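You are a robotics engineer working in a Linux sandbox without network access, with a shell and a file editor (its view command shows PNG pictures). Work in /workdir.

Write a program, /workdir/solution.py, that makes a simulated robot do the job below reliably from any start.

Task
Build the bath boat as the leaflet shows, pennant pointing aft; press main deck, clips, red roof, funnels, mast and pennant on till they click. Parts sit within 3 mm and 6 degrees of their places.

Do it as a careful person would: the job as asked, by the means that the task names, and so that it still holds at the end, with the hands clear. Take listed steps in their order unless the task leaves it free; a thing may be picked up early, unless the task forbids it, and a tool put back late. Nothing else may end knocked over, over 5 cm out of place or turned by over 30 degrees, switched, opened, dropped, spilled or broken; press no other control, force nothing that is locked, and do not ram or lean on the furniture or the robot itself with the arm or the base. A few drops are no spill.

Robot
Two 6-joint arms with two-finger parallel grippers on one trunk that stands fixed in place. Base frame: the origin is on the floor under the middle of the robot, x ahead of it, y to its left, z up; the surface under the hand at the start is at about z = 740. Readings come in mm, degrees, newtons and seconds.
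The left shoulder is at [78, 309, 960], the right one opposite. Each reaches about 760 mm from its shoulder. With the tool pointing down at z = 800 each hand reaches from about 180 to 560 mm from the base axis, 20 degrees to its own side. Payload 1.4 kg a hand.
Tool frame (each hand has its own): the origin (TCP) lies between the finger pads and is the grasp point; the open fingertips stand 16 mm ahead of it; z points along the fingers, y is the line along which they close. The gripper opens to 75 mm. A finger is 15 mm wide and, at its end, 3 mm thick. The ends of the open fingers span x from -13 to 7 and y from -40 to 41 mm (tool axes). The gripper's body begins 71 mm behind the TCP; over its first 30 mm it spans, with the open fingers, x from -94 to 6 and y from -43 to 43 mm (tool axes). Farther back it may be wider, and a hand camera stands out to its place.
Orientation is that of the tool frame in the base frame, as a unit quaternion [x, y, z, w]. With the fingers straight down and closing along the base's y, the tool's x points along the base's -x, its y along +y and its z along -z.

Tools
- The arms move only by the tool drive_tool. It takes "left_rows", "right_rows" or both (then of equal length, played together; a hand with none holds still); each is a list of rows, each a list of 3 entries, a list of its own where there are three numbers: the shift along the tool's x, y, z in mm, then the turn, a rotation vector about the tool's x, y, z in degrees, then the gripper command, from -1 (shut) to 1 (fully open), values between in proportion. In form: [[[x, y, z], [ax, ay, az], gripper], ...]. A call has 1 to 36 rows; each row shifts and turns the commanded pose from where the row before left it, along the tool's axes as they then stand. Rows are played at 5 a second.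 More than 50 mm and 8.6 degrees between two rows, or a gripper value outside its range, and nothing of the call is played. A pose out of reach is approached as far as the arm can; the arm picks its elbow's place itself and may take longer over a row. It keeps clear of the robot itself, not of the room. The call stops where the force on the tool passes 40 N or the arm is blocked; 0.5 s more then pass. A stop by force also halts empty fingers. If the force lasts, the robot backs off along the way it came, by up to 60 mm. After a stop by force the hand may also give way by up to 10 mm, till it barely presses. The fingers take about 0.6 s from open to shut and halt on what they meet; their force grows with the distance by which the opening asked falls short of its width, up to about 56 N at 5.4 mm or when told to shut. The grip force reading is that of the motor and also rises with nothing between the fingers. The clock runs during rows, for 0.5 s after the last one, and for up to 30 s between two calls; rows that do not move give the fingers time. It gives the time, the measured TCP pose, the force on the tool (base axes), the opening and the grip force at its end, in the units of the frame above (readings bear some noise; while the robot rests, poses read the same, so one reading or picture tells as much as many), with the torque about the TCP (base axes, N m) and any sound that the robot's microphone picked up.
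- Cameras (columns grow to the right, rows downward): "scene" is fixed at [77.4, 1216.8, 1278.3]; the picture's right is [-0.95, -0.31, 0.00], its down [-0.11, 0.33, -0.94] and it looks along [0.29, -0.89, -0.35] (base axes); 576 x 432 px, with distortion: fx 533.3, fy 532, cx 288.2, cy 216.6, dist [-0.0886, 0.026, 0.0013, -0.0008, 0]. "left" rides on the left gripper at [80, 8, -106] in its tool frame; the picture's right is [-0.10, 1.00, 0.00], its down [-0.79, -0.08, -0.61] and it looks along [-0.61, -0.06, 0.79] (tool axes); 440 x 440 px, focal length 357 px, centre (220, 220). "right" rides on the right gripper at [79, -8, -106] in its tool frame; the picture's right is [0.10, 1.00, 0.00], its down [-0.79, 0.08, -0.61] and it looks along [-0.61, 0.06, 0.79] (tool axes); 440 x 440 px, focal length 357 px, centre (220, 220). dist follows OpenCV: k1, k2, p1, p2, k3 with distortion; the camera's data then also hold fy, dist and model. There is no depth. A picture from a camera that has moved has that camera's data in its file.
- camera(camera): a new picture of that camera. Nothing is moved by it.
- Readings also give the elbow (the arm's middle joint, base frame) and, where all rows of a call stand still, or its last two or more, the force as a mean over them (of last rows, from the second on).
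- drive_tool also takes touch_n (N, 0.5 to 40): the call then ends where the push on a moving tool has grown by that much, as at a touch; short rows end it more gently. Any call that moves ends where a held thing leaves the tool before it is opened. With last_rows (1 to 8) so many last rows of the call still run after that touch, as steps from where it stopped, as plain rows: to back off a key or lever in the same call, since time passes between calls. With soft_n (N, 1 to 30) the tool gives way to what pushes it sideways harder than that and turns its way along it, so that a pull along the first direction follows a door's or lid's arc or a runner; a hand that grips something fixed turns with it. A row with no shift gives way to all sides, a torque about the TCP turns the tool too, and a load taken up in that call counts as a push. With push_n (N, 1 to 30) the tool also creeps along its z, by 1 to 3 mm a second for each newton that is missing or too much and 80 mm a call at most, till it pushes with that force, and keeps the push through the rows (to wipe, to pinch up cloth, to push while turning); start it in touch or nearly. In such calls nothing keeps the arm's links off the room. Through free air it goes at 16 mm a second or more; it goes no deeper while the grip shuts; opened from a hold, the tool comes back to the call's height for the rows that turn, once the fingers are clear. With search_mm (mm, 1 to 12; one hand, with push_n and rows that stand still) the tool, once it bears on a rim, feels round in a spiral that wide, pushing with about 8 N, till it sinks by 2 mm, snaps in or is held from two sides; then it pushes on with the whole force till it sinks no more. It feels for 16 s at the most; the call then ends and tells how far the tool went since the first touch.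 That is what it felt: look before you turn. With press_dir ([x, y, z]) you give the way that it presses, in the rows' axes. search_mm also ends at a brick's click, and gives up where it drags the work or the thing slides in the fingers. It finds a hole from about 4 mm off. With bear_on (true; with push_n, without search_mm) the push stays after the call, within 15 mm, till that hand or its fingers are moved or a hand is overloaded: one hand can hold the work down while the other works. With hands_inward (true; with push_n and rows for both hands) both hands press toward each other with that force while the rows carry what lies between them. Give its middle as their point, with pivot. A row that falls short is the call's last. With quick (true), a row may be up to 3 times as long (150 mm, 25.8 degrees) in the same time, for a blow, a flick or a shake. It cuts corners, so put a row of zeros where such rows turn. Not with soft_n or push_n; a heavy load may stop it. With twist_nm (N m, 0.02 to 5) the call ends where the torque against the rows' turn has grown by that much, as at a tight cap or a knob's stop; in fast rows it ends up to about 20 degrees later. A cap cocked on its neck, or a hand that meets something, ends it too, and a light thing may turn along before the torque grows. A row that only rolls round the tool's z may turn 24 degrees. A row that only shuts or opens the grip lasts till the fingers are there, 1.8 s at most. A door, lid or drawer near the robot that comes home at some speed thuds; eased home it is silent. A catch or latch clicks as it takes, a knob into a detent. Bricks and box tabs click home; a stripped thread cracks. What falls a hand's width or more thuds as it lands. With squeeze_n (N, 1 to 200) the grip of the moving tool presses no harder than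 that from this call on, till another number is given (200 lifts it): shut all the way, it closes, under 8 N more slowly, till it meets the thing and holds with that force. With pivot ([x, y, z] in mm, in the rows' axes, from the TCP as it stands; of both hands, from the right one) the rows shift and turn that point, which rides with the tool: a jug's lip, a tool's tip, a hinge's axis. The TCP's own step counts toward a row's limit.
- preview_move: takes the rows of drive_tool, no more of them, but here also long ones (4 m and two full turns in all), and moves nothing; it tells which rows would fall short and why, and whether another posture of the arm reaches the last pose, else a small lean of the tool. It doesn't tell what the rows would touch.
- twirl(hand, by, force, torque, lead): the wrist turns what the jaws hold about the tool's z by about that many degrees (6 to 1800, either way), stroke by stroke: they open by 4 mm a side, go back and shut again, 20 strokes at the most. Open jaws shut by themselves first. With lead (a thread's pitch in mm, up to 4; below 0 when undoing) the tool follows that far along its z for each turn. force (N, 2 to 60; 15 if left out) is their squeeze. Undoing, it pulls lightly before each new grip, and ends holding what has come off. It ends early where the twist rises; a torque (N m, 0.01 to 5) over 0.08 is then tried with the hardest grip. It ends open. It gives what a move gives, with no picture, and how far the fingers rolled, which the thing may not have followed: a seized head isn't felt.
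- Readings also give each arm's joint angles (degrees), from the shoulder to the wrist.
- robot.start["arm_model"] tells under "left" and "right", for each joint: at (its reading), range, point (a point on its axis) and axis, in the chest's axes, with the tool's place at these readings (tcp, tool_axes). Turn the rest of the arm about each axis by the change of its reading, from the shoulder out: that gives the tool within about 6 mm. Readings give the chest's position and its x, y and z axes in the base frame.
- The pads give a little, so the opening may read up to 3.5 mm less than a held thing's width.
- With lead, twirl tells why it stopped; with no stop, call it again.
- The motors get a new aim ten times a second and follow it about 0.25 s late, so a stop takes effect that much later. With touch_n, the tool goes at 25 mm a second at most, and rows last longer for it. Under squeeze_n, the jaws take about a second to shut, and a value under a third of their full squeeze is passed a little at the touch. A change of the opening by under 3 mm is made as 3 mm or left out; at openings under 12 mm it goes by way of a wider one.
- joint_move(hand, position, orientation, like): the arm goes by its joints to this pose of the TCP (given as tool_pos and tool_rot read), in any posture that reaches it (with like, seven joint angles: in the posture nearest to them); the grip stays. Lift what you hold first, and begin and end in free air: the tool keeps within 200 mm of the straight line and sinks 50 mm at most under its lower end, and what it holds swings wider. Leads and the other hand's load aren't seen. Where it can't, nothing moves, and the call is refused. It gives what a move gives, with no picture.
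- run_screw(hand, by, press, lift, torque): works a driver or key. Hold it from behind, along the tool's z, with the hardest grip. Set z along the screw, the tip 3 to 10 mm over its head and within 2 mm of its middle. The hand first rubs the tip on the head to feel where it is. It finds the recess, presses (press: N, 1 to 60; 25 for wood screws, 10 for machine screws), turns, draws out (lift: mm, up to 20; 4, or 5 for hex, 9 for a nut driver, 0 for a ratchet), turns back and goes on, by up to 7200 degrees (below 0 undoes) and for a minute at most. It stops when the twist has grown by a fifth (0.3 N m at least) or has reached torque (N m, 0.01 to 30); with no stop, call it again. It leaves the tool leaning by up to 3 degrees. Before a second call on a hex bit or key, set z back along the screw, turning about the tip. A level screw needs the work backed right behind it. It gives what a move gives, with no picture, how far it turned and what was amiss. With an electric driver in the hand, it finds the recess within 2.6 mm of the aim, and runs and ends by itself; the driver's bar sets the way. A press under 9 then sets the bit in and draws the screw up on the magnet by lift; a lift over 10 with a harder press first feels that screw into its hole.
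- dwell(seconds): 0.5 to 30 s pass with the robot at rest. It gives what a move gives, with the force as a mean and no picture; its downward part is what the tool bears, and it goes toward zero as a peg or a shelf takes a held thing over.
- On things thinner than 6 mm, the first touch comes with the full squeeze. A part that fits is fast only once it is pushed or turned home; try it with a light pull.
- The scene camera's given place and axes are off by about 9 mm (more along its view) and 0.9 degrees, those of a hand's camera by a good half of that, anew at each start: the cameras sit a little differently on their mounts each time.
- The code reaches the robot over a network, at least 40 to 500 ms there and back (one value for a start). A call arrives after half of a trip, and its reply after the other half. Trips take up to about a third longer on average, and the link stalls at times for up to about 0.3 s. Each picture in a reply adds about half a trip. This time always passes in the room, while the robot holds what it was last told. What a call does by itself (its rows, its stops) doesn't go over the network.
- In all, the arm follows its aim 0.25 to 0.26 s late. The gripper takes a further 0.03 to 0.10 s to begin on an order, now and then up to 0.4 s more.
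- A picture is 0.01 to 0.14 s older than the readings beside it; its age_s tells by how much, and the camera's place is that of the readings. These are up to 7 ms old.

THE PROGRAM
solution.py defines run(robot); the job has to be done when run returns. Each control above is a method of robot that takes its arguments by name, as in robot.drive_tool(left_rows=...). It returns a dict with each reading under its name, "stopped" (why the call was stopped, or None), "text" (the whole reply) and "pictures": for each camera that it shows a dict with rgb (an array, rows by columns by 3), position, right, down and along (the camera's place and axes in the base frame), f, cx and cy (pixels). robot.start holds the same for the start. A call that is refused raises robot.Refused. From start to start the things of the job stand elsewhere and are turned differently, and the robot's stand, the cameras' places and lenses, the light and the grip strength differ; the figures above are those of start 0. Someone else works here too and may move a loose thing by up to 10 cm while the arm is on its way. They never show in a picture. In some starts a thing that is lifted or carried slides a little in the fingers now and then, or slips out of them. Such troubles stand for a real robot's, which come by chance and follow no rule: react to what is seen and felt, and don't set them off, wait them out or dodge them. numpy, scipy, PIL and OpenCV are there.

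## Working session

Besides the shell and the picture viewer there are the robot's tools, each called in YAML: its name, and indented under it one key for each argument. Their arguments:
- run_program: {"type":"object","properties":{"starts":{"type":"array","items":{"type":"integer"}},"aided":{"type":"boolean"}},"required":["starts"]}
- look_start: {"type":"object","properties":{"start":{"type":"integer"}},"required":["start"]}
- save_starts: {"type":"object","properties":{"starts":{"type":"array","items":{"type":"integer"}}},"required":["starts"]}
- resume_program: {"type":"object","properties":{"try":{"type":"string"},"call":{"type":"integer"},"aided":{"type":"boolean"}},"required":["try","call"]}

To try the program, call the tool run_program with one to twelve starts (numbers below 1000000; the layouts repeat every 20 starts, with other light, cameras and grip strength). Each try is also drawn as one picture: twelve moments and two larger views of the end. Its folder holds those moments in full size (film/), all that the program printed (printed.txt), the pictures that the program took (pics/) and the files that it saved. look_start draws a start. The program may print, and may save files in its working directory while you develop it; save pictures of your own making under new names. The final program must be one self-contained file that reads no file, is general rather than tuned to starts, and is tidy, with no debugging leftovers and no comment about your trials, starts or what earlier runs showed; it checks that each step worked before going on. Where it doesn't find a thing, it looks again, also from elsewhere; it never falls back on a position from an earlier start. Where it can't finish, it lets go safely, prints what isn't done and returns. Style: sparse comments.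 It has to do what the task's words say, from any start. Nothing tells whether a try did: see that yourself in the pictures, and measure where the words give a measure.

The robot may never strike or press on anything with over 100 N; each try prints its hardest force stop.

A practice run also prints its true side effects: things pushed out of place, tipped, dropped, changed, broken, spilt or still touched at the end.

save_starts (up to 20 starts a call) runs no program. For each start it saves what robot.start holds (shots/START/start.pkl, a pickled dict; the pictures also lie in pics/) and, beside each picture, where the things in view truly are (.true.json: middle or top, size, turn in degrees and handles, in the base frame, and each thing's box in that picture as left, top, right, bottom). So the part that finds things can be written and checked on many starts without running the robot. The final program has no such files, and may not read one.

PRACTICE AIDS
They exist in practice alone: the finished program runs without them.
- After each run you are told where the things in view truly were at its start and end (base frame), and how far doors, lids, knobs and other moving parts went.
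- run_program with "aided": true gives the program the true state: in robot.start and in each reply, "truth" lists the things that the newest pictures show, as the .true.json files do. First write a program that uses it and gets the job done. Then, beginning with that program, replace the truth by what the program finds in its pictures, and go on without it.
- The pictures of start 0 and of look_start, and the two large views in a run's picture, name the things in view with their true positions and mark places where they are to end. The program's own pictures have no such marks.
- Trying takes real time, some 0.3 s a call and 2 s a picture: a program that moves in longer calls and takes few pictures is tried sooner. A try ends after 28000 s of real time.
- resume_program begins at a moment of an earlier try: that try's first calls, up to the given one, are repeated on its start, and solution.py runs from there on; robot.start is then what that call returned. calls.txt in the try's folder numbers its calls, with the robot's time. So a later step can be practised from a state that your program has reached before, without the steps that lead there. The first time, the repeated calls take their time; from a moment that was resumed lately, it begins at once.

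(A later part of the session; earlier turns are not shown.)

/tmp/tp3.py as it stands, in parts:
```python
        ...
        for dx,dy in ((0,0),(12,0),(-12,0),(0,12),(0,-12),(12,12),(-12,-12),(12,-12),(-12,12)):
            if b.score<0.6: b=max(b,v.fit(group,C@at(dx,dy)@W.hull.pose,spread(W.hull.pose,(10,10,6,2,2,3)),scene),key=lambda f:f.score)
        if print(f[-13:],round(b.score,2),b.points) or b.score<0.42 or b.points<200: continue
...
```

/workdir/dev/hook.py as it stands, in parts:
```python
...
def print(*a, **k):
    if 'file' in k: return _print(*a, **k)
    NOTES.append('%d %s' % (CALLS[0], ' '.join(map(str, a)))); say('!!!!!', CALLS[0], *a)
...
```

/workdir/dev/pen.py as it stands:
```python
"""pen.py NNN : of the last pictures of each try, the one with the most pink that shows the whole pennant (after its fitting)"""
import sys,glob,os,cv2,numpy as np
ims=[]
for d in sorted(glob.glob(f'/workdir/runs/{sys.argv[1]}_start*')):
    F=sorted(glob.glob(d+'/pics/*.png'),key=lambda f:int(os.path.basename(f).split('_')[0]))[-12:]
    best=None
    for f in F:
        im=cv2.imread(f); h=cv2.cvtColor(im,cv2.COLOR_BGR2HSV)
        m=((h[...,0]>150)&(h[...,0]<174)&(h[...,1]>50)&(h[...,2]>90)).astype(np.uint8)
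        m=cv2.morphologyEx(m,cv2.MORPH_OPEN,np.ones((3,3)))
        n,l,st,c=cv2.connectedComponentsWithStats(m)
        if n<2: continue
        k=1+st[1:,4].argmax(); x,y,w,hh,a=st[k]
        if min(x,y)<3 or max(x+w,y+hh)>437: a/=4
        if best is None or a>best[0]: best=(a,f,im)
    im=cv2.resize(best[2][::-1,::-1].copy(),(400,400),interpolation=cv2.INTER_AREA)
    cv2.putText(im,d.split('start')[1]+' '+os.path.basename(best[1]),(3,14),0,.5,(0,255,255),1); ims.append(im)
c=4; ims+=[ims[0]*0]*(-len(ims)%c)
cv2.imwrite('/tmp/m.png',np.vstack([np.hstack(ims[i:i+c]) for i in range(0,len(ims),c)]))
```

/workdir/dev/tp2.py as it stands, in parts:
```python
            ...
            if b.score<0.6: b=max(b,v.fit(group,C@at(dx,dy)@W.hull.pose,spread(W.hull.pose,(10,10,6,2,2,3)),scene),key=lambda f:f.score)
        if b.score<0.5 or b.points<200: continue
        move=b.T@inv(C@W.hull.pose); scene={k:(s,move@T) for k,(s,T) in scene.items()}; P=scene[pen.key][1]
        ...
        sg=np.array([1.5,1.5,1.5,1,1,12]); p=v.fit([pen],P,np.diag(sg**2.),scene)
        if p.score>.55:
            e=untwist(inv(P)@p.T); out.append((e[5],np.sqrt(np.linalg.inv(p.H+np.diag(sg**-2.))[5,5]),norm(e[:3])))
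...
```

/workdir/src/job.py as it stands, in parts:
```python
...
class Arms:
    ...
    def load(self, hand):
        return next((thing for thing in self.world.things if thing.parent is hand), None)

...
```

View /tmp/m.png

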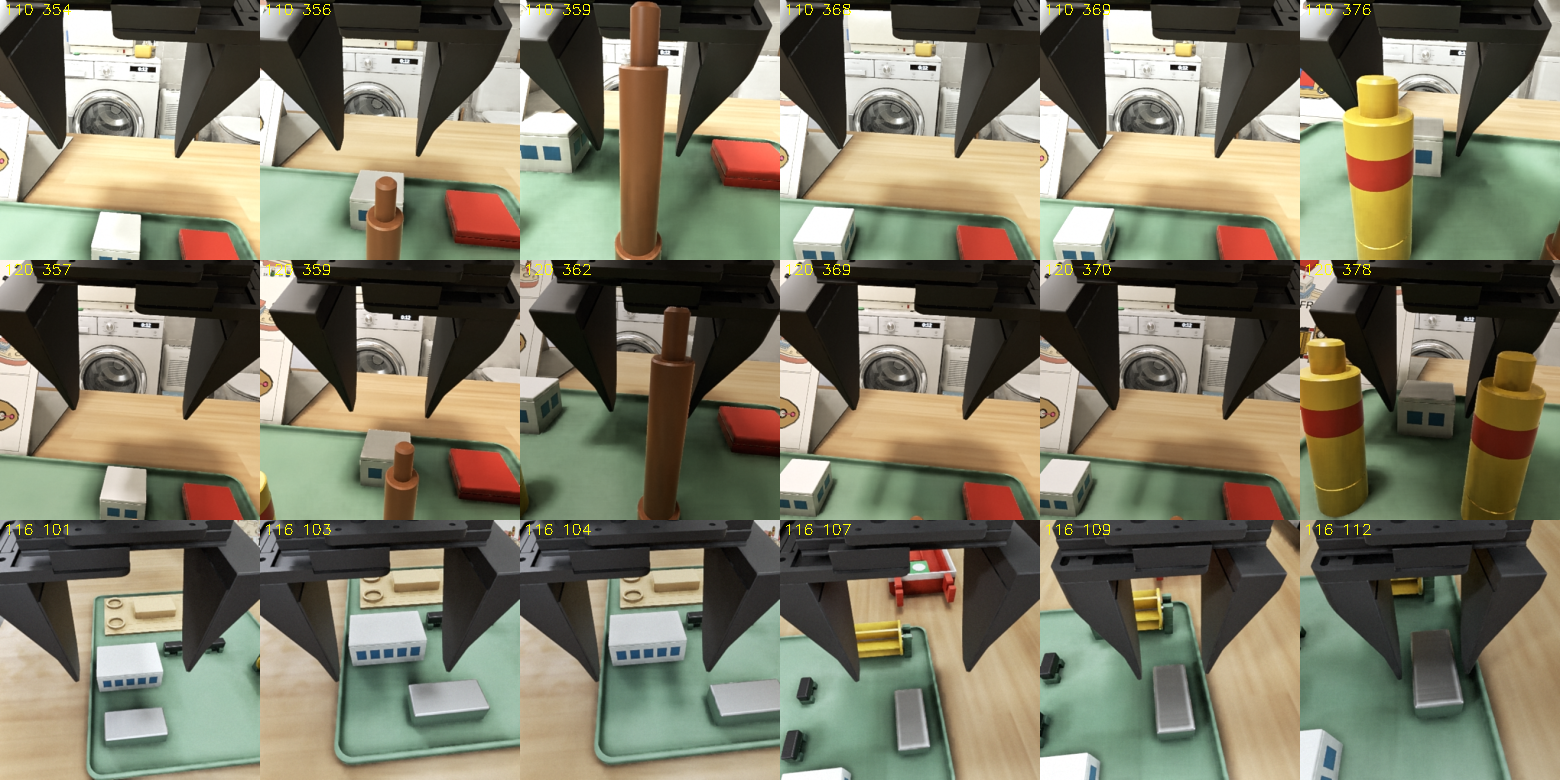

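run_program:
  starts: [121,122,123,124,125,126,127,128,129,130,131,132]

```text
start 121: the program ran to its end; ended at 1090 s after 720 calls; force stops 0; side effects: none; picture: runs/069_start121/film.png
truly, at the start (base frame, mm): boat hull middle [532.0, 59.0, 762.0], turned -88.0 degrees; ballast weight middle [423.0, 450.0, 755.0], turned -90.0 degrees; clockwork motor middle [423.0, 365.0, 757.0], turned -90.0 degrees; paddle wheel middle [450.0, 272.0, 775.0], turned -90.0 degrees; saloon cabin middle [500.0, 450.0, 760.0], turned -90.0 degrees; sun deck middle [645.0, -170.0, 757.0], turned -90.0 degrees; wheelhouse middle [645.0, -265.0, 758.0], turned -90.0 degrees; life ring middle [570.0, -340.0, 749.0], turned -90.0 degrees; funnel crown middle [495.0, -150.0, 752.0], turned -90.0 degrees; funnel crown middle [495.0, -210.0, 752.0], turned -90.0 degrees; blue sailor middle [423.0, -330.0, 767.0], turned -90.0 degrees; green sailor middle [423.0, -160.0, 767.0], turned -90.0 degrees; orange sailor middle [423.0, -245.0, 767.0], turned -90.0 degrees; boat deck middle [627.0, 363.0, 755.0], turned -90.0 degrees; axle clip middle [530.0, 385.0, 756.0], turned -90.0 degrees; axle clip middle [530.0, 325.0, 756.0], turned -90.0 degrees
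truly, at the end (base frame, mm): boat hull middle [357.0, 55.0, 762.0], turned -89.0 degrees; paddle wheel middle [356.0, 182.0, 770.0], turned -89.0 degrees; saloon cabin middle [357.0, 67.0, 794.0], turned -89.0 degrees; sun deck middle [357.0, 67.0, 816.0], turned -89.0 degrees; wheelhouse middle [358.0, 48.0, 829.0], turned -89.0 degrees; life ring middle [356.0, 89.0, 820.0], turned -92.0 degrees; funnel crown middle [331.0, 1.0, 842.0], turned -89.0 degrees; funnel crown middle [386.0, 2.0, 842.0], turned -89.0 degrees; blue sailor middle [328.0, 132.0, 801.0], turned -90.0 degrees; green sailor middle [383.0, 133.0, 801.0], turned -88.0 degrees; orange sailor middle [358.0, -31.0, 801.0], turned -89.0 degrees; boat deck middle [358.0, 34.0, 785.0], turned -89.0 degrees; axle clip middle [395.0, 184.0, 784.0], turned -88.0 degrees; axle clip middle [315.0, 182.0, 784.0], turned -89.0 degrees; wheelhouse roof middle [358.0, 48.0, 843.0], turned -89.0 degrees; funnel middle [386.0, 1.0, 812.0], turned -90.0 degrees
The boat is built.

start 122: the program ran to its end; ended at 988 s after 694 calls; force stops 0; side effects: none; picture: runs/069_start122/film.png
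truly, at the start (base frame, mm): boat hull middle [567.0, 56.0, 762.0], turned -96.0 degrees; ballast weight middle [423.0, 450.0, 755.0], turned -90.0 degrees; clockwork motor middle [423.0, 365.0, 757.0], turned -90.0 degrees; paddle wheel middle [450.0, 272.0, 775.0], turned -90.0 degrees; saloon cabin middle [500.0, 450.0, 760.0], turned -90.0 degrees; sun deck middle [645.0, -170.0, 757.0], turned -90.0 degrees; wheelhouse middle [645.0, -265.0, 758.0], turned -90.0 degrees; life ring middle [570.0, -340.0, 749.0], turned -90.0 degrees; funnel crown middle [495.0, -150.0, 752.0], turned -90.0 degrees; funnel crown middle [495.0, -210.0, 752.0], turned -90.0 degrees; blue sailor middle [423.0, -330.0, 767.0], turned -90.0 degrees; green sailor middle [423.0, -160.0, 767.0], turned -90.0 degrees; orange sailor middle [423.0, -245.0, 767.0], turned -90.0 degrees; boat deck middle [627.0, 363.0, 755.0], turned -90.0 degrees; axle clip middle [530.0, 385.0, 756.0], turned -90.0 degrees; axle clip middle [530.0, 325.0, 756.0], turned -90.0 degrees
truly, at the end (base frame, mm): boat hull middle [370.0, 48.0, 762.0], turned -89.0 degrees; saloon cabin middle [370.0, 58.0, 794.0], turned -89.0 degrees; sun deck middle [371.0, 58.0, 816.0], turned -89.0 degrees; wheelhouse middle [372.0, 38.0, 829.0], turned -89.0 degrees; life ring middle [370.0, 80.0, 820.0], turned -88.0 degrees; funnel crown middle [399.0, -6.0, 842.0], turned -89.0 degrees; funnel crown middle [343.0, -7.0, 842.0], turned -88.0 degrees; blue sailor middle [341.0, 124.0, 801.0], turned -88.0 degrees; green sailor middle [396.0, 125.0, 801.0], turned -88.0 degrees; orange sailor middle [371.0, -39.0, 801.0], turned -89.0 degrees; boat deck middle [370.0, 27.0, 785.0], turned -89.0 degrees; axle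 clip middle [407.0, 177.0, 784.0], turned -88.0 degrees; wheelhouse roof middle [372.0, 38.0, 843.0], turned -89.0 degrees; funnel middle [343.0, -7.0, 812.0], turned -88.0 degrees; funnel middle [399.0, -6.0, 812.0], turned -89.0 degrees; mast middle [373.0, -71.0, 821.0], turned -88.0 degrees
The boat is built.

start 123: the program ran to its end; ended at 1169 s after 730 calls; force stops 0; side effects: none; picture: runs/069_start123/film.png
truly, at the start (base frame, mm): boat hull middle [534.0, 57.0, 762.0], turned -90.0 degrees; ballast weight middle [423.0, 450.0, 755.0], turned -90.0 degrees; clockwork motor middle [423.0, 365.0, 757.0], turned -90.0 degrees; paddle wheel middle [450.0, 272.0, 775.0], turned -90.0 degrees; saloon cabin middle [500.0, 450.0, 760.0], turned -90.0 degrees; sun deck middle [645.0, -170.0, 757.0], turned -90.0 degrees; wheelhouse middle [645.0, -265.0, 758.0], turned -90.0 degrees; life ring middle [570.0, -340.0, 749.0], turned -90.0 degrees; funnel crown middle [495.0, -150.0, 752.0], turned -90.0 degrees; funnel crown middle [495.0, -210.0, 752.0], turned -90.0 degrees; blue sailor middle [423.0, -330.0, 767.0], turned -90.0 degrees; green sailor middle [423.0, -160.0, 767.0], turned -90.0 degrees; orange sailor middle [423.0, -245.0, 767.0], turned -90.0 degrees; boat deck middle [627.0, 363.0, 755.0], turned -90.0 degrees; axle clip middle [530.0, 385.0, 756.0], turned -90.0 degrees; axle clip middle [530.0, 325.0, 756.0], turned -90.0 degrees
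truly, at the end (base frame, mm): boat hull middle [361.0, 47.0, 762.0], turned -90.0 degrees; paddle wheel middle [361.0, 174.0, 770.0], turned -89.0 degrees; saloon cabin middle [361.0, 57.0, 794.0], turned -90.0 degrees; sun deck middle [362.0, 57.0, 816.0], turned -90.0 degrees; wheelhouse middle [363.0, 37.0, 829.0], turned -90.0 degrees; life ring middle [362.0, 79.0, 820.0], turned -89.0 degrees; funnel crown middle [389.0, -8.0, 842.0], turned -93.0 degrees; funnel crown middle [333.0, -8.0, 842.0], turned -89.0 degrees; blue sailor middle [333.0, 122.0, 801.0], turned -91.0 degrees; green sailor middle [389.0, 122.0, 801.0], turned -90.0 degrees; orange sailor middle [361.0, -40.0, 801.0], turned -89.0 degrees; boat deck middle [361.0, 26.0, 785.0], turned -90.0 degrees; axle clip middle [401.0, 174.0, 784.0], turned -89.0 degrees; axle clip middle [321.0, 174.0, 784.0], turned -90.0 degrees; wheelhouse roof middle [363.0, 37.0, 843.0], turned -90.0 degrees; funnel middle [333.0, -8.0, 812.0], turned -90.0 degrees
The boat is built.

start 124: the program ran to its end; ended at 1135 s after 625 calls; force stops 0; side effects: none; picture: runs/069_start124/film.png
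truly, at the start (base frame, mm): boat hull middle [525.0, 50.0, 762.0], turned -91.0 degrees; ballast weight middle [423.0, 450.0, 755.0], turned -90.0 degrees; clockwork motor middle [423.0, 365.0, 757.0], turned -90.0 degrees; paddle wheel middle [450.0, 272.0, 775.0], turned -90.0 degrees; saloon cabin middle [500.0, 450.0, 760.0], turned -90.0 degrees; sun deck middle [645.0, -170.0, 757.0], turned -90.0 degrees; wheelhouse middle [645.0, -265.0, 758.0], turned -90.0 degrees; life ring middle [570.0, -340.0, 749.0], turned -90.0 degrees; funnel crown middle [495.0, -150.0, 752.0], turned -90.0 degrees; funnel crown middle [495.0, -210.0, 752.0], turned -90.0 degrees; blue sailor middle [423.0, -330.0, 767.0], turned -90.0 degrees; green sailor middle [423.0, -160.0, 767.0], turned -90.0 degrees; orange sailor middle [423.0, -245.0, 767.0], turned -90.0 degrees; boat deck middle [627.0, 363.0, 755.0], turned -90.0 degrees; axle clip middle [530.0, 385.0, 756.0], turned -90.0 degrees; axle clip middle [530.0, 325.0, 756.0], turned -90.0 degrees
truly, at the end (base frame, mm): boat hull middle [355.0, 53.0, 762.0], turned -89.0 degrees; paddle wheel middle [354.0, 180.0, 770.0], turned -89.0 degrees; saloon cabin middle [356.0, 64.0, 794.0], turned -89.0 degrees; sun deck middle [356.0, 65.0, 816.0], turned -89.0 degrees; wheelhouse middle [357.0, 45.0, 829.0], turned -89.0 degrees; life ring middle [356.0, 87.0, 820.0], turned -90.0 degrees; funnel crown middle [384.0, -1.0, 842.0], turned -89.0 degrees; funnel crown middle [328.0, -2.0, 842.0], turned -89.0 degrees; blue sailor middle [326.0, 128.0, 801.0], turned -90.0 degrees; green sailor middle [383.0, 130.0, 801.0], turned -89.0 degrees; orange sailor middle [356.0, -33.0, 801.0], turned -89.0 degrees; boat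 deck middle [356.0, 32.0, 785.0], turned -89.0 degrees; axle clip middle [393.0, 181.0, 784.0], turned -89.0 degrees; axle clip middle [313.0, 180.0, 784.0], turned -89.0 degrees; wheelhouse roof middle [357.0, 45.0, 843.0], turned -89.0 degrees; funnel middle [328.0, -2.0, 812.0], turned -89.0 degrees
The boat is built.

start 125: the program ran to its end; ended at 977 s after 648 calls; force stops 0; side effects: none; picture: runs/069_start125/film.png
truly, at the start (base frame, mm): boat hull middle [515.0, 51.0, 762.0], turned -92.0 degrees; ballast weight middle [423.0, 450.0, 755.0], turned -90.0 degrees; clockwork motor middle [423.0, 365.0, 757.0], turned -90.0 degrees; paddle wheel middle [450.0, 272.0, 775.0], turned -90.0 degrees; saloon cabin middle [500.0, 450.0, 760.0], turned -90.0 degrees; sun deck middle [645.0, -170.0, 757.0], turned -90.0 degrees; wheelhouse middle [645.0, -265.0, 758.0], turned -90.0 degrees; life ring middle [570.0, -340.0, 749.0], turned -90.0 degrees; funnel crown middle [495.0, -150.0, 752.0], turned -90.0 degrees; funnel crown middle [495.0, -210.0, 752.0], turned -90.0 degrees; blue sailor middle [423.0, -330.0, 767.0], turned -90.0 degrees; green sailor middle [423.0, -160.0, 767.0], turned -90.0 degrees; orange sailor middle [423.0, -245.0, 767.0], turned -90.0 degrees; boat deck middle [627.0, 363.0, 755.0], turned -90.0 degrees; axle clip middle [530.0, 385.0, 756.0], turned -90.0 degrees; axle clip middle [530.0, 325.0, 756.0], turned -90.0 degrees
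truly, at the end (base frame, mm): boat hull middle [363.0, 50.0, 762.0], turned -91.0 degrees; paddle wheel middle [364.0, 177.0, 770.0], turned -90.0 degrees; saloon cabin middle [364.0, 61.0, 794.0], turned -91.0 degrees; sun deck middle [365.0, 62.0, 816.0], turned -91.0 degrees; wheelhouse middle [365.0, 42.0, 829.0], turned -92.0 degrees; life ring middle [365.0, 84.0, 820.0], turned -90.0 degrees; funnel crown middle [391.0, -5.0, 842.0], turned -91.0 degrees; funnel crown middle [335.0, -4.0, 842.0], turned -90.0 degrees; blue sailor middle [336.0, 127.0, 801.0], turned -91.0 degrees; green sailor middle [393.0, 126.0, 801.0], turned -90.0 degrees; orange sailor middle [362.0, -36.0, 801.0], turned -91.0 degrees; boat deck middle [363.0, 29.0, 785.0], turned -91.0 degrees; axle clip middle [405.0, 177.0, 784.0], turned -90.0 degrees; axle clip middle [325.0, 178.0, 784.0], turned -91.0 degrees; wheelhouse roof middle [365.0, 42.0, 843.0], turned -92.0 degrees; funnel middle [335.0, -4.0, 812.0], turned -90.0 degrees
The boat is built.

start 126: the program ran to its end; ended at 1015 s after 739 calls; force stops 0; side effects: none; picture: runs/069_start126/film.png
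truly, at the start (base frame, mm): boat hull middle [512.0, 48.0, 762.0], turned -91.0 degrees; ballast weight middle [428.0, 446.0, 755.0], turned -89.0 degrees; clockwork motor middle [429.0, 361.0, 757.0], turned -89.0 degrees; paddle wheel middle [457.0, 269.0, 775.0], turned -89.0 degrees; saloon cabin middle [505.0, 447.0, 760.0], turned -89.0 degrees; sun deck middle [658.0, -171.0, 757.0], turned -89.0 degrees; wheelhouse middle [659.0, -266.0, 758.0], turned -89.0 degrees; life ring middle [585.0, -342.0, 749.0], turned -89.0 degrees; funnel crown middle [508.0, -153.0, 752.0], turned -89.0 degrees; funnel crown middle [509.0, -213.0, 752.0], turned -89.0 degrees; blue sailor middle [438.0, -334.0, 767.0], turned -89.0 degrees; green sailor middle [436.0, -164.0, 767.0], turned -89.0 degrees; orange sailor middle [437.0, -249.0, 767.0], turned -89.0 degrees; boat deck middle [633.0, 362.0, 755.0], turned -89.0 degrees; axle clip middle [536.0, 382.0, 756.0], turned -89.0 degrees; axle clip middle [537.0, 322.0, 756.0], turned -89.0 degrees
truly, at the end (base frame, mm): boat hull middle [364.0, 47.0, 762.0], turned -89.0 degrees; paddle wheel middle [362.0, 175.0, 770.0], turned -88.0 degrees; saloon cabin middle [365.0, 58.0, 794.0], turned -89.0 degrees; sun deck middle [365.0, 58.0, 816.0], turned -89.0 degrees; wheelhouse middle [366.0, 39.0, 829.0], turned -89.0 degrees; life ring middle [365.0, 80.0, 820.0], turned -117.0 degrees; funnel crown middle [338.0, -8.0, 842.0], turned -88.0 degrees; funnel crown middle [394.0, -6.0, 842.0], turned -88.0 degrees; blue sailor middle [336.0, 123.0, 801.0], turned -88.0 degrees; green sailor middle [392.0, 125.0, 801.0], turned -87.0 degrees; orange sailor middle [366.0, -38.0, 801.0], turned -87.0 degrees;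 boat deck middle [365.0, 26.0, 785.0], turned -89.0 degrees; axle clip middle [322.0, 174.0, 784.0], turned -89.0 degrees; axle clip middle [402.0, 176.0, 784.0], turned -88.0 degrees; wheelhouse roof middle [366.0, 39.0, 843.0], turned -89.0 degrees; funnel middle [337.0, -8.0, 812.0], turned -88.0 degrees
The boat is built.

start 127: the program ran to its end; ended at 968 s after 668 calls; force stops 0; side effects: none; picture: runs/069_start127/film.png
truly, at the start (base frame, mm): boat hull middle [527.0, 59.0, 762.0], turned -89.0 degrees; ballast weight middle [429.0, 446.0, 755.0], turned -91.0 degrees; clockwork motor middle [427.0, 361.0, 757.0], turned -91.0 degrees; paddle wheel middle [453.0, 268.0, 775.0], turned -91.0 degrees; saloon cabin middle [506.0, 444.0, 760.0], turned -91.0 degrees; sun deck middle [641.0, -178.0, 757.0], turned -91.0 degrees; wheelhouse middle [639.0, -273.0, 758.0], turned -91.0 degrees; life ring middle [563.0, -347.0, 749.0], turned -91.0 degrees; funnel crown middle [491.0, -156.0, 752.0], turned -91.0 degrees; funnel crown middle [490.0, -216.0, 752.0], turned -91.0 degrees; blue sailor middle [416.0, -335.0, 767.0], turned -91.0 degrees; green sailor middle [419.0, -164.0, 767.0], turned -91.0 degrees; orange sailor middle [418.0, -250.0, 767.0], turned -91.0 degrees; boat deck middle [632.0, 356.0, 755.0], turned -91.0 degrees; axle clip middle [535.0, 379.0, 756.0], turned -91.0 degrees; axle clip middle [534.0, 319.0, 756.0], turned -91.0 degrees
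truly, at the end (base frame, mm): boat hull middle [362.0, 48.0, 762.0], turned -90.0 degrees; paddle wheel middle [362.0, 176.0, 770.0], turned -90.0 degrees; saloon cabin middle [362.0, 58.0, 794.0], turned -90.0 degrees; sun deck middle [362.0, 58.0, 816.0], turned -90.0 degrees; wheelhouse middle [362.0, 39.0, 829.0], turned -90.0 degrees; life ring middle [362.0, 80.0, 820.0], turned -93.0 degrees; funnel crown middle [334.0, -6.0, 842.0], turned -92.0 degrees; funnel crown middle [390.0, -7.0, 842.0], turned -92.0 degrees; blue sailor middle [334.0, 124.0, 801.0], turned -92.0 degrees; green sailor middle [391.0, 124.0, 801.0], turned -92.0 degrees; orange sailor middle [362.0, -38.0, 801.0], turned -91.0 degrees; boat deck middle [362.0, 27.0, 785.0], turned -90.0 degrees; axle clip middle [402.0, 176.0, 784.0], turned -89.0 degrees; axle clip middle [322.0, 176.0, 784.0], turned -91.0 degrees; wheelhouse roof middle [362.0, 39.0, 843.0], turned -91.0 degrees; funnel middle [390.0, -6.0, 812.0], turned -92.0 degrees
Trouble: the hull is not where it was
The boat is built.

start 128: the program ran to its end; ended at 1106 s after 677 calls; force stops 0; side effects: none; picture: runs/069_start128/film.png
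truly, at the start (base frame, mm): boat hull middle [532.0, 67.0, 762.0], turned -85.0 degrees; ballast weight middle [423.0, 450.0, 755.0], turned -90.0 degrees; clockwork motor middle [423.0, 365.0, 757.0], turned -90.0 degrees; paddle wheel middle [450.0, 272.0, 775.0], turned -90.0 degrees; saloon cabin middle [500.0, 450.0, 760.0], turned -90.0 degrees; sun deck middle [645.0, -170.0, 757.0], turned -90.0 degrees; wheelhouse middle [645.0, -265.0, 758.0], turned -90.0 degrees; life ring middle [570.0, -340.0, 749.0], turned -90.0 degrees; funnel crown middle [495.0, -150.0, 752.0], turned -90.0 degrees; funnel crown middle [495.0, -210.0, 752.0], turned -90.0 degrees; blue sailor middle [423.0, -330.0, 767.0], turned -90.0 degrees; green sailor middle [423.0, -160.0, 767.0], turned -90.0 degrees; orange sailor middle [423.0, -245.0, 767.0], turned -90.0 degrees; boat deck middle [627.0, 363.0, 755.0], turned -90.0 degrees; axle clip middle [530.0, 385.0, 756.0], turned -90.0 degrees; axle clip middle [530.0, 325.0, 756.0], turned -90.0 degrees
truly, at the end (base frame, mm): boat hull middle [364.0, 47.0, 762.0], turned -89.0 degrees; paddle wheel middle [362.0, 174.0, 770.0], turned -89.0 degrees; saloon cabin middle [365.0, 57.0, 794.0], turned -89.0 degrees; sun deck middle [365.0, 57.0, 816.0], turned -89.0 degrees; wheelhouse middle [366.0, 38.0, 829.0], turned -89.0 degrees; life ring middle [365.0, 79.0, 820.0], turned -93.0 degrees; funnel crown middle [337.0, -8.0, 842.0], turned -91.0 degrees; funnel crown middle [393.0, -8.0, 842.0], turned -90.0 degrees; blue sailor middle [335.0, 122.0, 801.0], turned -90.0 degrees; green sailor middle [391.0, 123.0, 801.0], turned -90.0 degrees; orange sailor middle [366.0, -40.0, 801.0], turned -89.0 degrees; boat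 deck middle [365.0, 26.0, 785.0], turned -89.0 degrees; axle clip middle [322.0, 173.0, 784.0], turned -89.0 degrees; axle clip middle [402.0, 175.0, 784.0], turned -88.0 degrees; wheelhouse roof middle [366.0, 38.0, 843.0], turned -89.0 degrees; funnel middle [337.0, -8.0, 812.0], turned -90.0 degrees
The boat is built.

start 129: the program ran to its end; ended at 1016 s after 676 calls; force stops 0; side effects: none; picture: runs/069_start129/film.png
truly, at the start (base frame, mm): boat hull middle [555.0, 66.0, 762.0], turned -87.0 degrees; ballast weight middle [423.0, 450.0, 755.0], turned -90.0 degrees; clockwork motor middle [423.0, 365.0, 757.0], turned -90.0 degrees; paddle wheel middle [450.0, 272.0, 775.0], turned -90.0 degrees; saloon cabin middle [500.0, 450.0, 760.0], turned -90.0 degrees; sun deck middle [645.0, -170.0, 757.0], turned -90.0 degrees; wheelhouse middle [645.0, -265.0, 758.0], turned -90.0 degrees; life ring middle [570.0, -340.0, 749.0], turned -90.0 degrees; funnel crown middle [495.0, -150.0, 752.0], turned -90.0 degrees; funnel crown middle [495.0, -210.0, 752.0], turned -90.0 degrees; blue sailor middle [423.0, -330.0, 767.0], turned -90.0 degrees; green sailor middle [423.0, -160.0, 767.0], turned -90.0 degrees; orange sailor middle [423.0, -245.0, 767.0], turned -90.0 degrees; boat deck middle [627.0, 363.0, 755.0], turned -90.0 degrees; axle clip middle [530.0, 385.0, 756.0], turned -90.0 degrees; axle clip middle [530.0, 325.0, 756.0], turned -90.0 degrees
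truly, at the end (base frame, mm): boat hull middle [363.0, 46.0, 762.0], turned -89.0 degrees; saloon cabin middle [364.0, 56.0, 794.0], turned -89.0 degrees; sun deck middle [364.0, 56.0, 816.0], turned -89.0 degrees; wheelhouse middle [364.0, 37.0, 829.0], turned -89.0 degrees; life ring middle [364.0, 78.0, 820.0], turned -91.0 degrees; funnel crown middle [336.0, -10.0, 842.0], turned -89.0 degrees; funnel crown middle [392.0, -9.0, 842.0], turned -89.0 degrees; blue sailor middle [334.0, 122.0, 801.0], turned -89.0 degrees; green sailor middle [390.0, 122.0, 801.0], turned -89.0 degrees; orange sailor middle [365.0, -40.0, 801.0], turned -89.0 degrees; boat deck middle [363.0, 25.0, 785.0], turned -89.0 degrees; axle clip middle [401.0, 174.0, 784.0], turned -88.0 degrees; wheelhouse roof middle [364.0, 37.0, 843.0], turned -89.0 degrees; funnel middle [336.0, -9.0, 812.0], turned -89.0 degrees; funnel middle [392.0, -8.0, 812.0], turned -90.0 degrees; mast middle [365.0, -74.0, 821.0], turned -89.0 degrees
The boat is built.

start 130: the program ran to its end; ended at 922 s after 653 calls; force stops 0; side effects: none; picture: runs/069_start130/film.png
truly, at the start (base frame, mm): boat hull middle [547.0, 62.0, 762.0], turned -82.0 degrees; ballast weight middle [423.0, 450.0, 755.0], turned -90.0 degrees; clockwork motor middle [423.0, 365.0, 757.0], turned -90.0 degrees; paddle wheel middle [450.0, 272.0, 775.0], turned -90.0 degrees; saloon cabin middle [500.0, 450.0, 760.0], turned -90.0 degrees; sun deck middle [645.0, -170.0, 757.0], turned -90.0 degrees; wheelhouse middle [645.0, -265.0, 758.0], turned -90.0 degrees; life ring middle [570.0, -340.0, 749.0], turned -90.0 degrees; funnel crown middle [495.0, -150.0, 752.0], turned -90.0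 degrees; funnel crown middle [495.0, -210.0, 752.0], turned -90.0 degrees; blue sailor middle [423.0, -330.0, 767.0], turned -90.0 degrees; green sailor middle [423.0, -160.0, 767.0], turned -90.0 degrees; orange sailor middle [423.0, -245.0, 767.0], turned -90.0 degrees; boat deck middle [627.0, 363.0, 755.0], turned -90.0 degrees; axle clip middle [530.0, 385.0, 756.0], turned -90.0 degrees; axle clip middle [530.0, 325.0, 756.0], turned -90.0 degrees
truly, at the end (base frame, mm): boat hull middle [357.0, 49.0, 762.0], turned -89.0 degrees; paddle wheel middle [356.0, 176.0, 770.0], turned -89.0 degrees; saloon cabin middle [357.0, 59.0, 794.0], turned -89.0 degrees; sun deck middle [357.0, 58.0, 816.0], turned -89.0 degrees; wheelhouse middle [357.0, 38.0, 829.0], turned -89.0 degrees; life ring middle [358.0, 81.0, 820.0], turned -90.0 degrees; funnel crown middle [329.0, -6.0, 842.0], turned -89.0 degrees; funnel crown middle [385.0, -5.0, 842.0], turned -90.0 degrees; blue sailor middle [327.0, 124.0, 801.0], turned -90.0 degrees; green sailor middle [384.0, 125.0, 801.0], turned -89.0 degrees; orange sailor middle [358.0, -37.0, 801.0], turned -90.0 degrees; boat deck middle [357.0, 28.0, 785.0], turned -89.0 degrees; axle clip middle [395.0, 177.0, 784.0], turned -89.0 degrees; axle clip middle [315.0, 176.0, 784.0], turned -89.0 degrees; wheelhouse roof middle [357.0, 38.0, 843.0], turned -90.0 degrees; funnel middle [329.0, -6.0, 812.0], turned -90.0 degrees
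Trouble: the cabin slipped out of the fingers
The boat is built.

start 131: the program ran to its end; ended at 1267 s after 729 calls; force stops 0; side effects: none; picture: runs/069_start131/film.png
truly, at the start (base frame, mm): boat hull middle [512.0, 54.0, 762.0], turned -98.0 degrees; ballast weight middle [407.0, 446.0, 755.0], turned -90.0 degrees; clockwork motor middle [407.0, 361.0, 757.0], turned -90.0 degrees; paddle wheel middle [435.0, 269.0, 775.0], turned -90.0 degrees; saloon cabin middle [484.0, 447.0, 760.0], turned -90.0 degrees; sun deck middle [632.0, -173.0, 757.0], turned -90.0 degrees; wheelhouse middle [632.0, -268.0, 758.0], turned -90.0 degrees; life ring middle [558.0, -343.0, 749.0], turned -90.0 degrees; funnel crown middle [482.0, -154.0, 752.0], turned -90.0 degrees; funnel crown middle [482.0, -214.0, 752.0], turned -90.0 degrees; blue sailor middle [410.0, -334.0, 767.0], turned -90.0 degrees; green sailor middle [410.0, -164.0, 767.0], turned -90.0 degrees; orange sailor middle [410.0, -249.0, 767.0], turned -90.0 degrees; boat deck middle [612.0, 361.0, 755.0], turned -90.0 degrees; axle clip middle [514.0, 382.0, 756.0], turned -90.0 degrees; axle clip middle [515.0, 322.0, 756.0], turned -90.0 degrees
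truly, at the end (base frame, mm): boat hull middle [367.0, 50.0, 762.0], turned -89.0 degrees; paddle wheel middle [365.0, 177.0, 770.0], turned -89.0 degrees; saloon cabin middle [366.0, 61.0, 794.0], turned -89.0 degrees; sun deck middle [367.0, 61.0, 816.0], turned -89.0 degrees; wheelhouse middle [368.0, 42.0, 829.0], turned -89.0 degrees; life ring middle [366.0, 83.0, 820.0], turned -89.0 degrees; funnel crown middle [340.0, -4.0, 842.0], turned -89.0 degrees; funnel crown middle [395.0, -4.0, 842.0], turned -90.0 degrees; blue sailor middle [337.0, 127.0, 801.0], turned -89.0 degrees; green sailor middle [393.0, 127.0, 801.0], turned -88.0 degrees; orange sailor middle [369.0, -36.0, 801.0], turned -88.0 degrees; boat deck middle [367.0, 29.0, 785.0], turned -89.0 degrees; axle clip middle [324.0, 177.0, 784.0], turned -89.0 degrees; axle clip middle [404.0, 178.0, 784.0], turned -88.0 degrees; wheelhouse roof middle [368.0, 42.0, 843.0], turned -89.0 degrees; funnel middle [340.0, -5.0, 812.0], turned -88.0 degrees
The boat is built.

start 132: the program ran to its end; ended at 1057 s after 720 calls; force stops 0; side effects: none; picture: runs/069_start132/film.png
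truly, at the start (base frame, mm): boat hull middle [555.0, 63.0, 762.0], turned -97.0 degrees; ballast weight middle [415.0, 449.0, 755.0], turned -89.0 degrees; clockwork motor middle [416.0, 364.0, 757.0], turned -89.0 degrees; paddle wheel middle [445.0, 272.0, 775.0], turned -89.0 degrees; saloon cabin middle [492.0, 450.0, 760.0], turned -89.0 degrees; sun deck middle [647.0, -167.0, 757.0], turned -89.0 degrees; wheelhouse middle [648.0, -262.0, 758.0], turned -89.0 degrees; life ring middle [575.0, -339.0, 749.0], turned -89.0 degrees; funnel crown middle [497.0, -150.0, 752.0], turned -89.0 degrees; funnel crown middle [498.0, -210.0, 752.0], turned -89.0 degrees; blue sailor middle [427.0, -331.0, 767.0], turned -89.0 degrees; green sailor middle [425.0, -161.0, 767.0], turned -89.0 degrees; orange sailor middle [426.0, -246.0, 767.0], turned -89.0 degrees; boat deck middle [620.0, 366.0, 755.0], turned -89.0 degrees; axle clip middle [523.0, 386.0, 756.0], turned -89.0 degrees; axle clip middle [524.0, 326.0, 756.0], turned -89.0 degrees
truly, at the end (base frame, mm): boat hull middle [356.0, 48.0, 762.0], turned -89.0 degrees; paddle wheel middle [354.0, 175.0, 770.0], turned -89.0 degrees; saloon cabin middle [357.0, 58.0, 794.0], turned -89.0 degrees; sun deck middle [357.0, 58.0, 816.0], turned -89.0 degrees; wheelhouse middle [358.0, 38.0, 829.0], turned -89.0 degrees; life ring middle [357.0, 81.0, 820.0], turned -88.0 degrees; funnel crown middle [330.0, -7.0, 842.0], turned -90.0 degrees; funnel crown middle [385.0, -7.0, 842.0], turned -88.0 degrees; blue sailor middle [328.0, 124.0, 801.0], turned -89.0 degrees; green sailor middle [383.0, 126.0, 801.0], turned -88.0 degrees; orange sailor middle [358.0, -38.0, 801.0], turned -89.0 degrees; boat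 deck middle [357.0, 27.0, 785.0], turned -89.0 degrees; axle clip middle [314.0, 175.0, 784.0], turned -88.0 degrees; axle clip middle [394.0, 176.0, 784.0], turned -89.0 degrees; wheelhouse roof middle [358.0, 38.0, 843.0], turned -89.0 degrees; funnel middle [329.0, -7.0, 812.0], turned -89.0 degrees
The boat is built.
```

```bash
cd /workdir; export OMP_NUM_THREADS=1 OPENBLAS_NUM_THREADS=1
cmp solution.py dev/final_068.py && cmp solution.py runs/069_start132/solution.py && echo same file; python3 dev/tidy.py
echo "--- comments"; grep -n '#' solution.py | cut -c1-150; echo "--- io/debug"; grep -nE "open\(|pickle|truth|imwrite|print\(|sleep|import " solution.py | cut -c1-120
sed -e 's/b.score<0.5 or/b.score<0.42 or/' -e 's/if b.score<0.6: b=max/if b.score<0.45: b=max/' -e 's/p.score>.55/p.score>.6/' dev/tp2.py > /tmp/tp3.py
timeout 540 python3 /tmp/tp3.py 069_start12[1-6] > /tmp/a.txt & timeout 540 python3 /tmp/tp3.py 069_start12[7-9] 069_start13 > /tmp/b.txt; wait; cat /tmp/a.txt /tmp/b.txt; python3 dev/pen.py 069
```

```text
same file
unused ['run', '_', '__contains__']
keys ['_rows'] 2140 lines
--- comments
107:# Hue and its tolerance in degrees, then the ranges of saturation and of value.
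490:# Turns about the upright axis that leave a part looking the same; the parts not listed are round.
494:SHOULDERED = ('deck', 'mast')  # held just above a shoulder, so that sliding fingers still press
497:# The leaflet's steps: name, kind, what carries it, its place there, how deep it engages, whether it clicks.
522:# Ways to hold a part: where the fingertips go, the width there, and the headings of the hand in the part's frame.
545:# Held so, a part cannot be fitted, only laid down elsewhere.
547:LEAST_PITCH = {'deck': 25}  # with the hand more upright, the part would hide its seat from the camera
549:# Ways to hold a part that has tumbled: the middle of the grip, its width, and the line along which it closes.
569:# Sections of a finger in the tool frame: z, near x, far x, inner y, outer y.
586:JOINT_STIFFNESS = np.array([6.0, 7.0, 5.5, 0.2, 0.2, 0.17])  # N m per degree
640:# Doubts of an arm's readings: joint offsets, shift of its base, sag, place of the fingers, play of the joints.
670:        self.laid_up = np.zeros(3)  # where its top pointed when it was laid down
988:                if thing.kind == 'pennant':  # its round collar can roll between the fingers
1205:            # The view before settles how far off the part is.
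1515:SPRING = 0.11  # mm per newton by which an arm yields unseen by its readings
1973:        # The wheel has end play, so a clip goes down outboard of it.
--- io/debug
1:from collections import namedtuple
2:from contextlib import suppress
3:from copy import copy
4:from functools import cached_property
5:from itertools import product
7:import cv2
8:import numpy as np
9:from scipy.spatial import ConvexHull, cKDTree
10:from scipy.spatial.transform import Rotation
2094:                print('Trouble:', mishap)
2129:        print('Not done: ' + ', '.join(undone) if undone else 'The boat is built.')
069_start121 n 4 yaw 0.2 off 1.0 mm [-0.2  0.3  0.8  0.3]
069_start122 n 3 yaw 0.4 off 0.9 mm [ 0.6  0.4  0.2]
069_start123 n 4 yaw 0.4 off 0.7 mm [ 0.3  0.5  0.7  0.3]
069_start124 n 5 yaw 0.3 off 0.8 mm [ 0.1  0.1  0.6  0.9  0.3]
069_start125 n 5 yaw 0.1 off 0.7 mm [-0.8  0.2  0.7  1.1  0.4]
069_start126 n 3 yaw -0.3 off 0.8 mm [-0.1 -0.3 -0.5]
069_start127 n 3 yaw 0.4 off 0.5 mm [ 0.2  0.9  0.1]
069_start128 n 3 yaw 0.9 off 0.4 mm [ 1.   1.   0.8]
069_start129 n 4 yaw 0.9 off 0.5 mm [ 0.6  0.9  1.2  1. ]
069_start130 n 5 yaw 0.1 off 0.5 mm [-0.6  0.2  0.7  0.7  0.4]
069_start131 n 3 yaw 0.5 off 0.5 mm [ 0.3  0.8  0.6]
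069_start132 n 5 yaw -0.5 off 0.5 mm [-0.9  0.8  0.1  0.4 -0.1]
```

View /tmp/m.png

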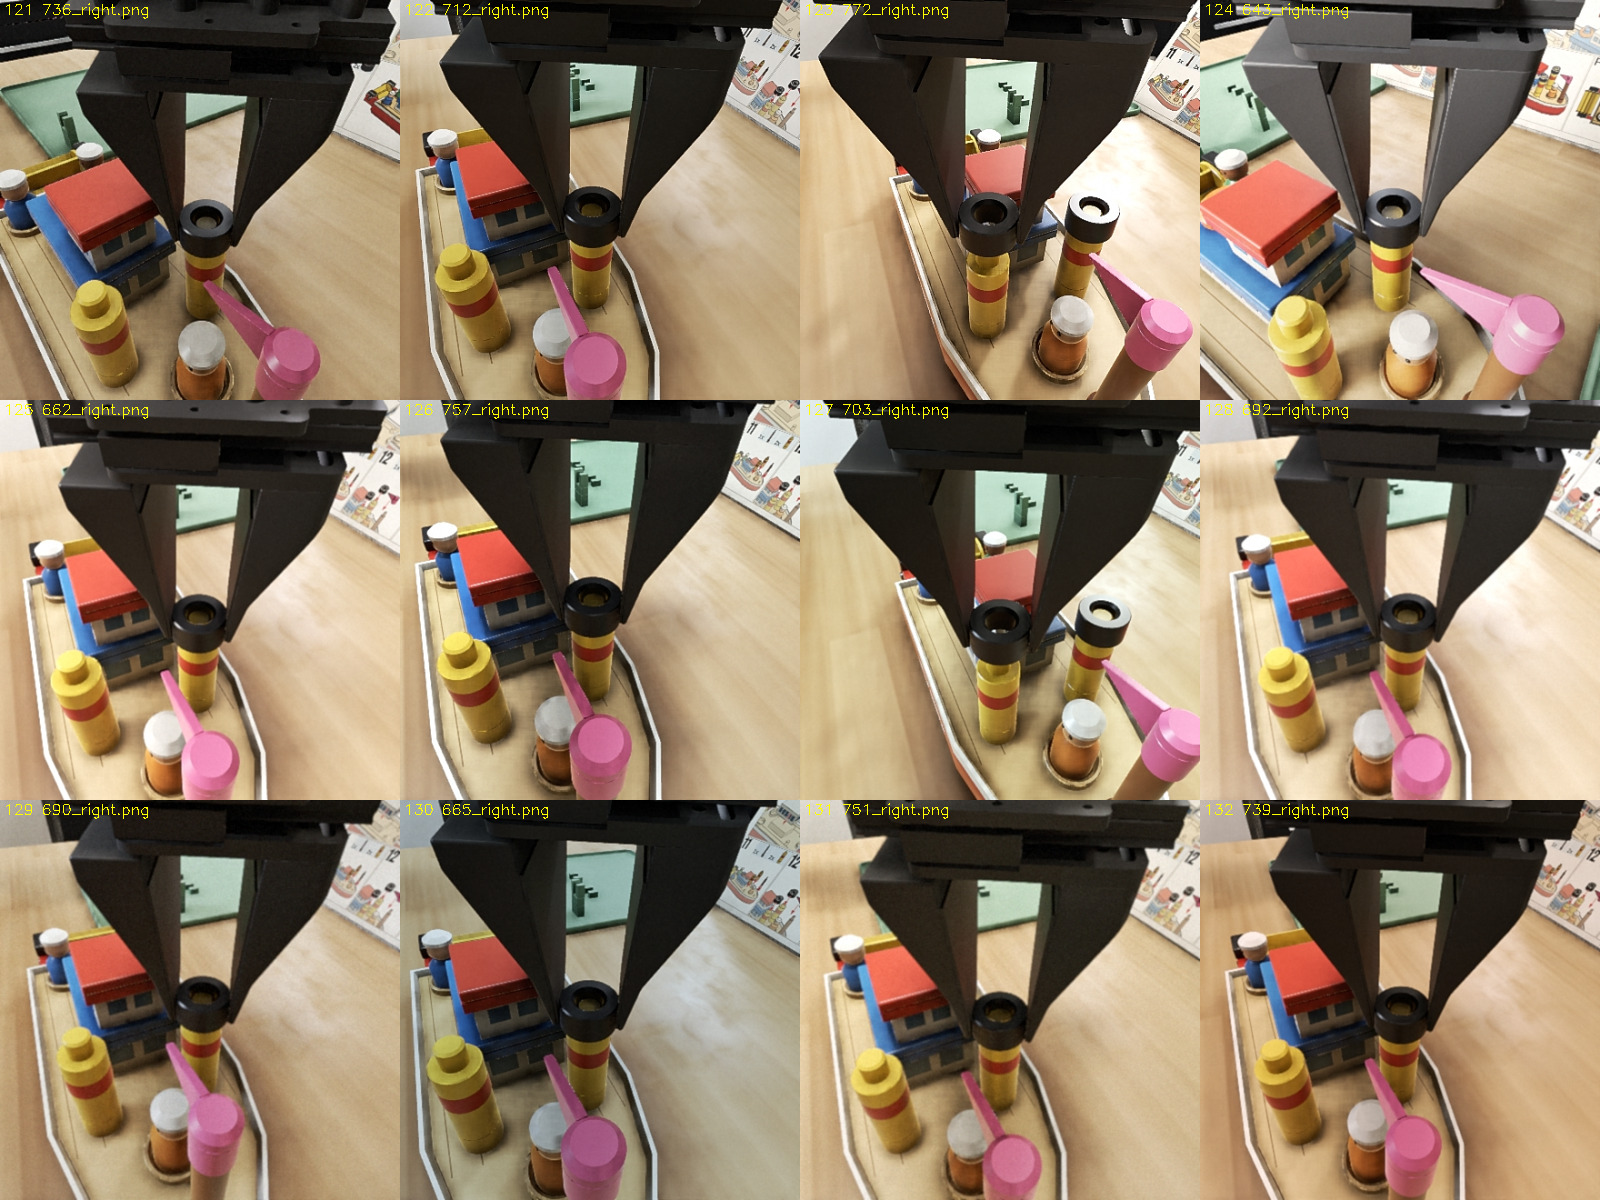

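```bash
cd /workdir; python3 - <<'E'
import glob,os,json,cv2,numpy as np
ims=[]
def tile(f,t):
    im=cv2.resize(cv2.imread(f)[::-1,::-1].copy(),(220,220),interpolation=cv2.INTER_AREA); cv2.putText(im,t,(3,14),0,.5,(0,255,255),1); return im
num=lambda f:int(os.path.basename(f).split('_')[0])
for d in sorted(glob.glob('runs/068_start*')+glob.glob('runs/069_start*')):
    F=sorted(glob.glob(d+'/pics/*.png'),key=num); P=[json.load(open(f[:-3]+'json'))['position'] for f in F]
    k=next(i for i,(f,p) in enumerate(zip(F,P)) if num(f)>95 and p[0]>520 and p[1]>330)
    while P[k][1]>250: k-=1
    ims.append(tile(F[k],d[-3:]+' #%d'%num(F[k])))
cv2.imwrite('/tmp/m.png',np.vstack([np.hstack(ims[i:i+8]) for i in range(0,24,8)]))
for r in ('127','130'):
    F=sorted(glob.glob(f'runs/069_start{r}/pics/*.png'),key=num)
    print(r,' '.join('%d%s(%d,%d)'%(num(f),os.path.basename(f).split('_')[1][0],*json.load(open(f[:-3]+'json'))['position'][:2]) for f in F if (r=='127' and 38<num(f)<75) or (r=='130' and 245<num(f)<310)))
E
```

```text
Traceback (most recent call last):
  File "<stdin>", line 8, in <module>
StopIteration
```

View /tmp/m.png

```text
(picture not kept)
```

```bash
cd /workdir; python3 - <<'E'
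import glob,os,json,cv2,numpy as np
ims=[]
def tile(f,t):
    im=cv2.resize(cv2.imread(f)[::-1,::-1].copy(),(200,200),interpolation=cv2.INTER_AREA); cv2.putText(im,t,(3,14),0,.5,(0,255,255),1); return im
num=lambda f:int(os.path.basename(f).split('_')[0])
def aim(f):
    j=json.load(open(f[:-3]+'json')); p,a=np.array(j['position']),np.array(j['along'])-0.3*np.array(j['down'])
    return p+a*(750-p[2])/min(a[2],-.1)
for d in sorted(glob.glob('runs/068_start*')+glob.glob('runs/069_start*')):
    F=sorted(glob.glob(d+'/pics/*.png'),key=num); P=[aim(f) for f in F]
    k=next(i for i,(f,p) in enumerate(zip(F,P)) if num(f)>95 and p[0]>560 and 270<p[1]<460)
    while P[k][1]>200: k-=1
    ims.append(tile(F[k],d[-3:]+' #%d'%num(F[k])))
cv2.imwrite('/tmp/m2.png',np.vstack([np.hstack(ims[i:i+8]) for i in range(0,24,8)]))
for r in ('127','130'):
    F=sorted(glob.glob(f'runs/069_start{r}/pics/*.png'),key=num)
    print(r,' '.join('%d%s(%d,%d)'%(num(f),os.path.basename(f).split('_')[1][0],*aim(f)[:2]) for f in F if (r=='127' and 38<num(f)<75) or (r=='130' and 255<num(f)<310)))
E
```

```text
127 40l(445,305) 43l(520,91) 45l(529,163) 49l(504,162) 56l(367,150) 59l(422,364) 62l(394,364) 66l(408,363) 69l(359,109) 73r(500,131)
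130 256l(313,182) 261l(501,464) 264l(504,477) 269l(498,444) 272l(503,451) 274l(505,437) 276l(509,445) 279l(500,461) 282l(506,473) 285l(502,465) 287l(355,73) 289l(354,81) 298l(357,86) 303l(355,77) 306r(724,-185) 308r(676,-193)
```

View /tmp/m2.png

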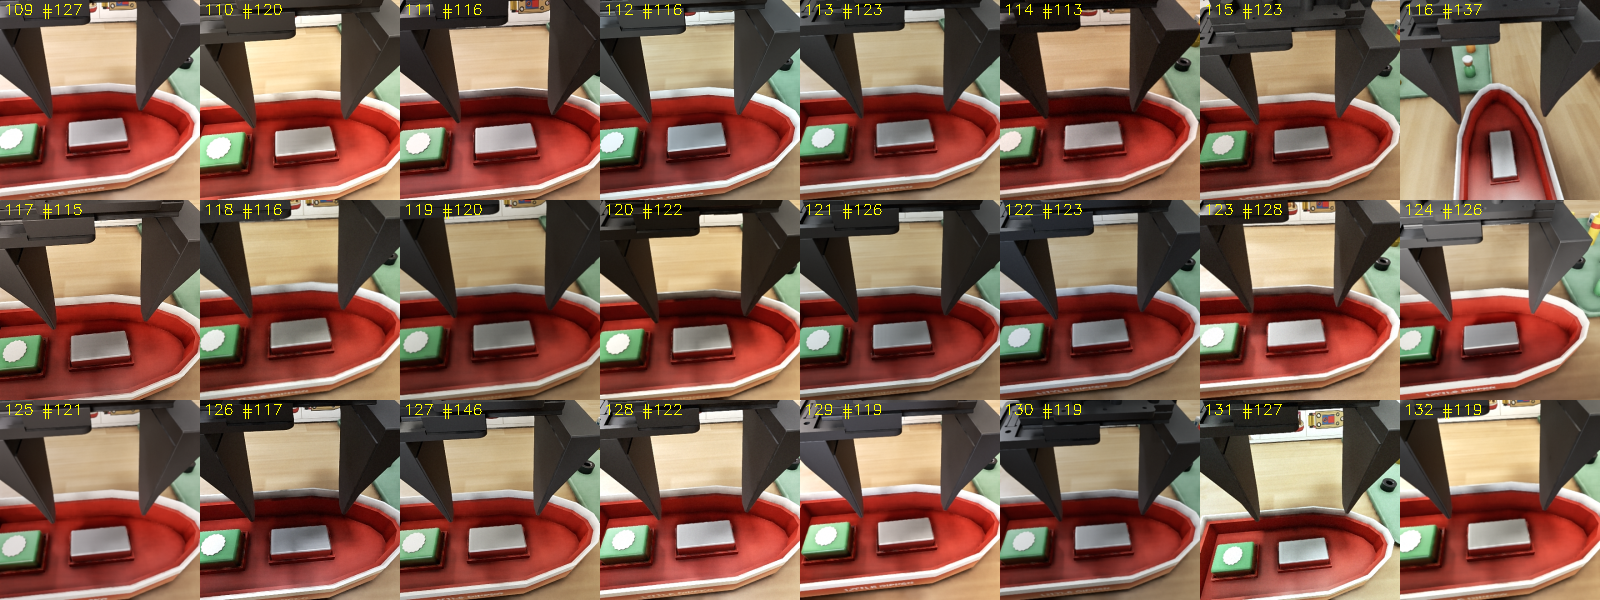

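```bash
cd /workdir; python3 - <<'E'
import glob,cv2,numpy as np
ims=[]
for r,ids in (('127','49 56 59 66 69 73'),('130','261 264 269 272 285 303')):
    for i in ids.split():
        f=glob.glob(f'/workdir/runs/069_start{r}/pics/{int(i):03d}_*.png')[0]
        im=cv2.resize(cv2.imread(f)[::-1,::-1].copy(),(240,240),interpolation=cv2.INTER_AREA); cv2.putText(im,r+' '+i,(3,14),0,.5,(0,255,255),1); ims.append(im)
cv2.imwrite('/tmp/m3.png',np.vstack([np.hstack(ims[i:i+6]) for i in range(0,12,6)]))
E
cmp solution.py dev/final_068.py && echo unchanged
```

```text
unchanged
```

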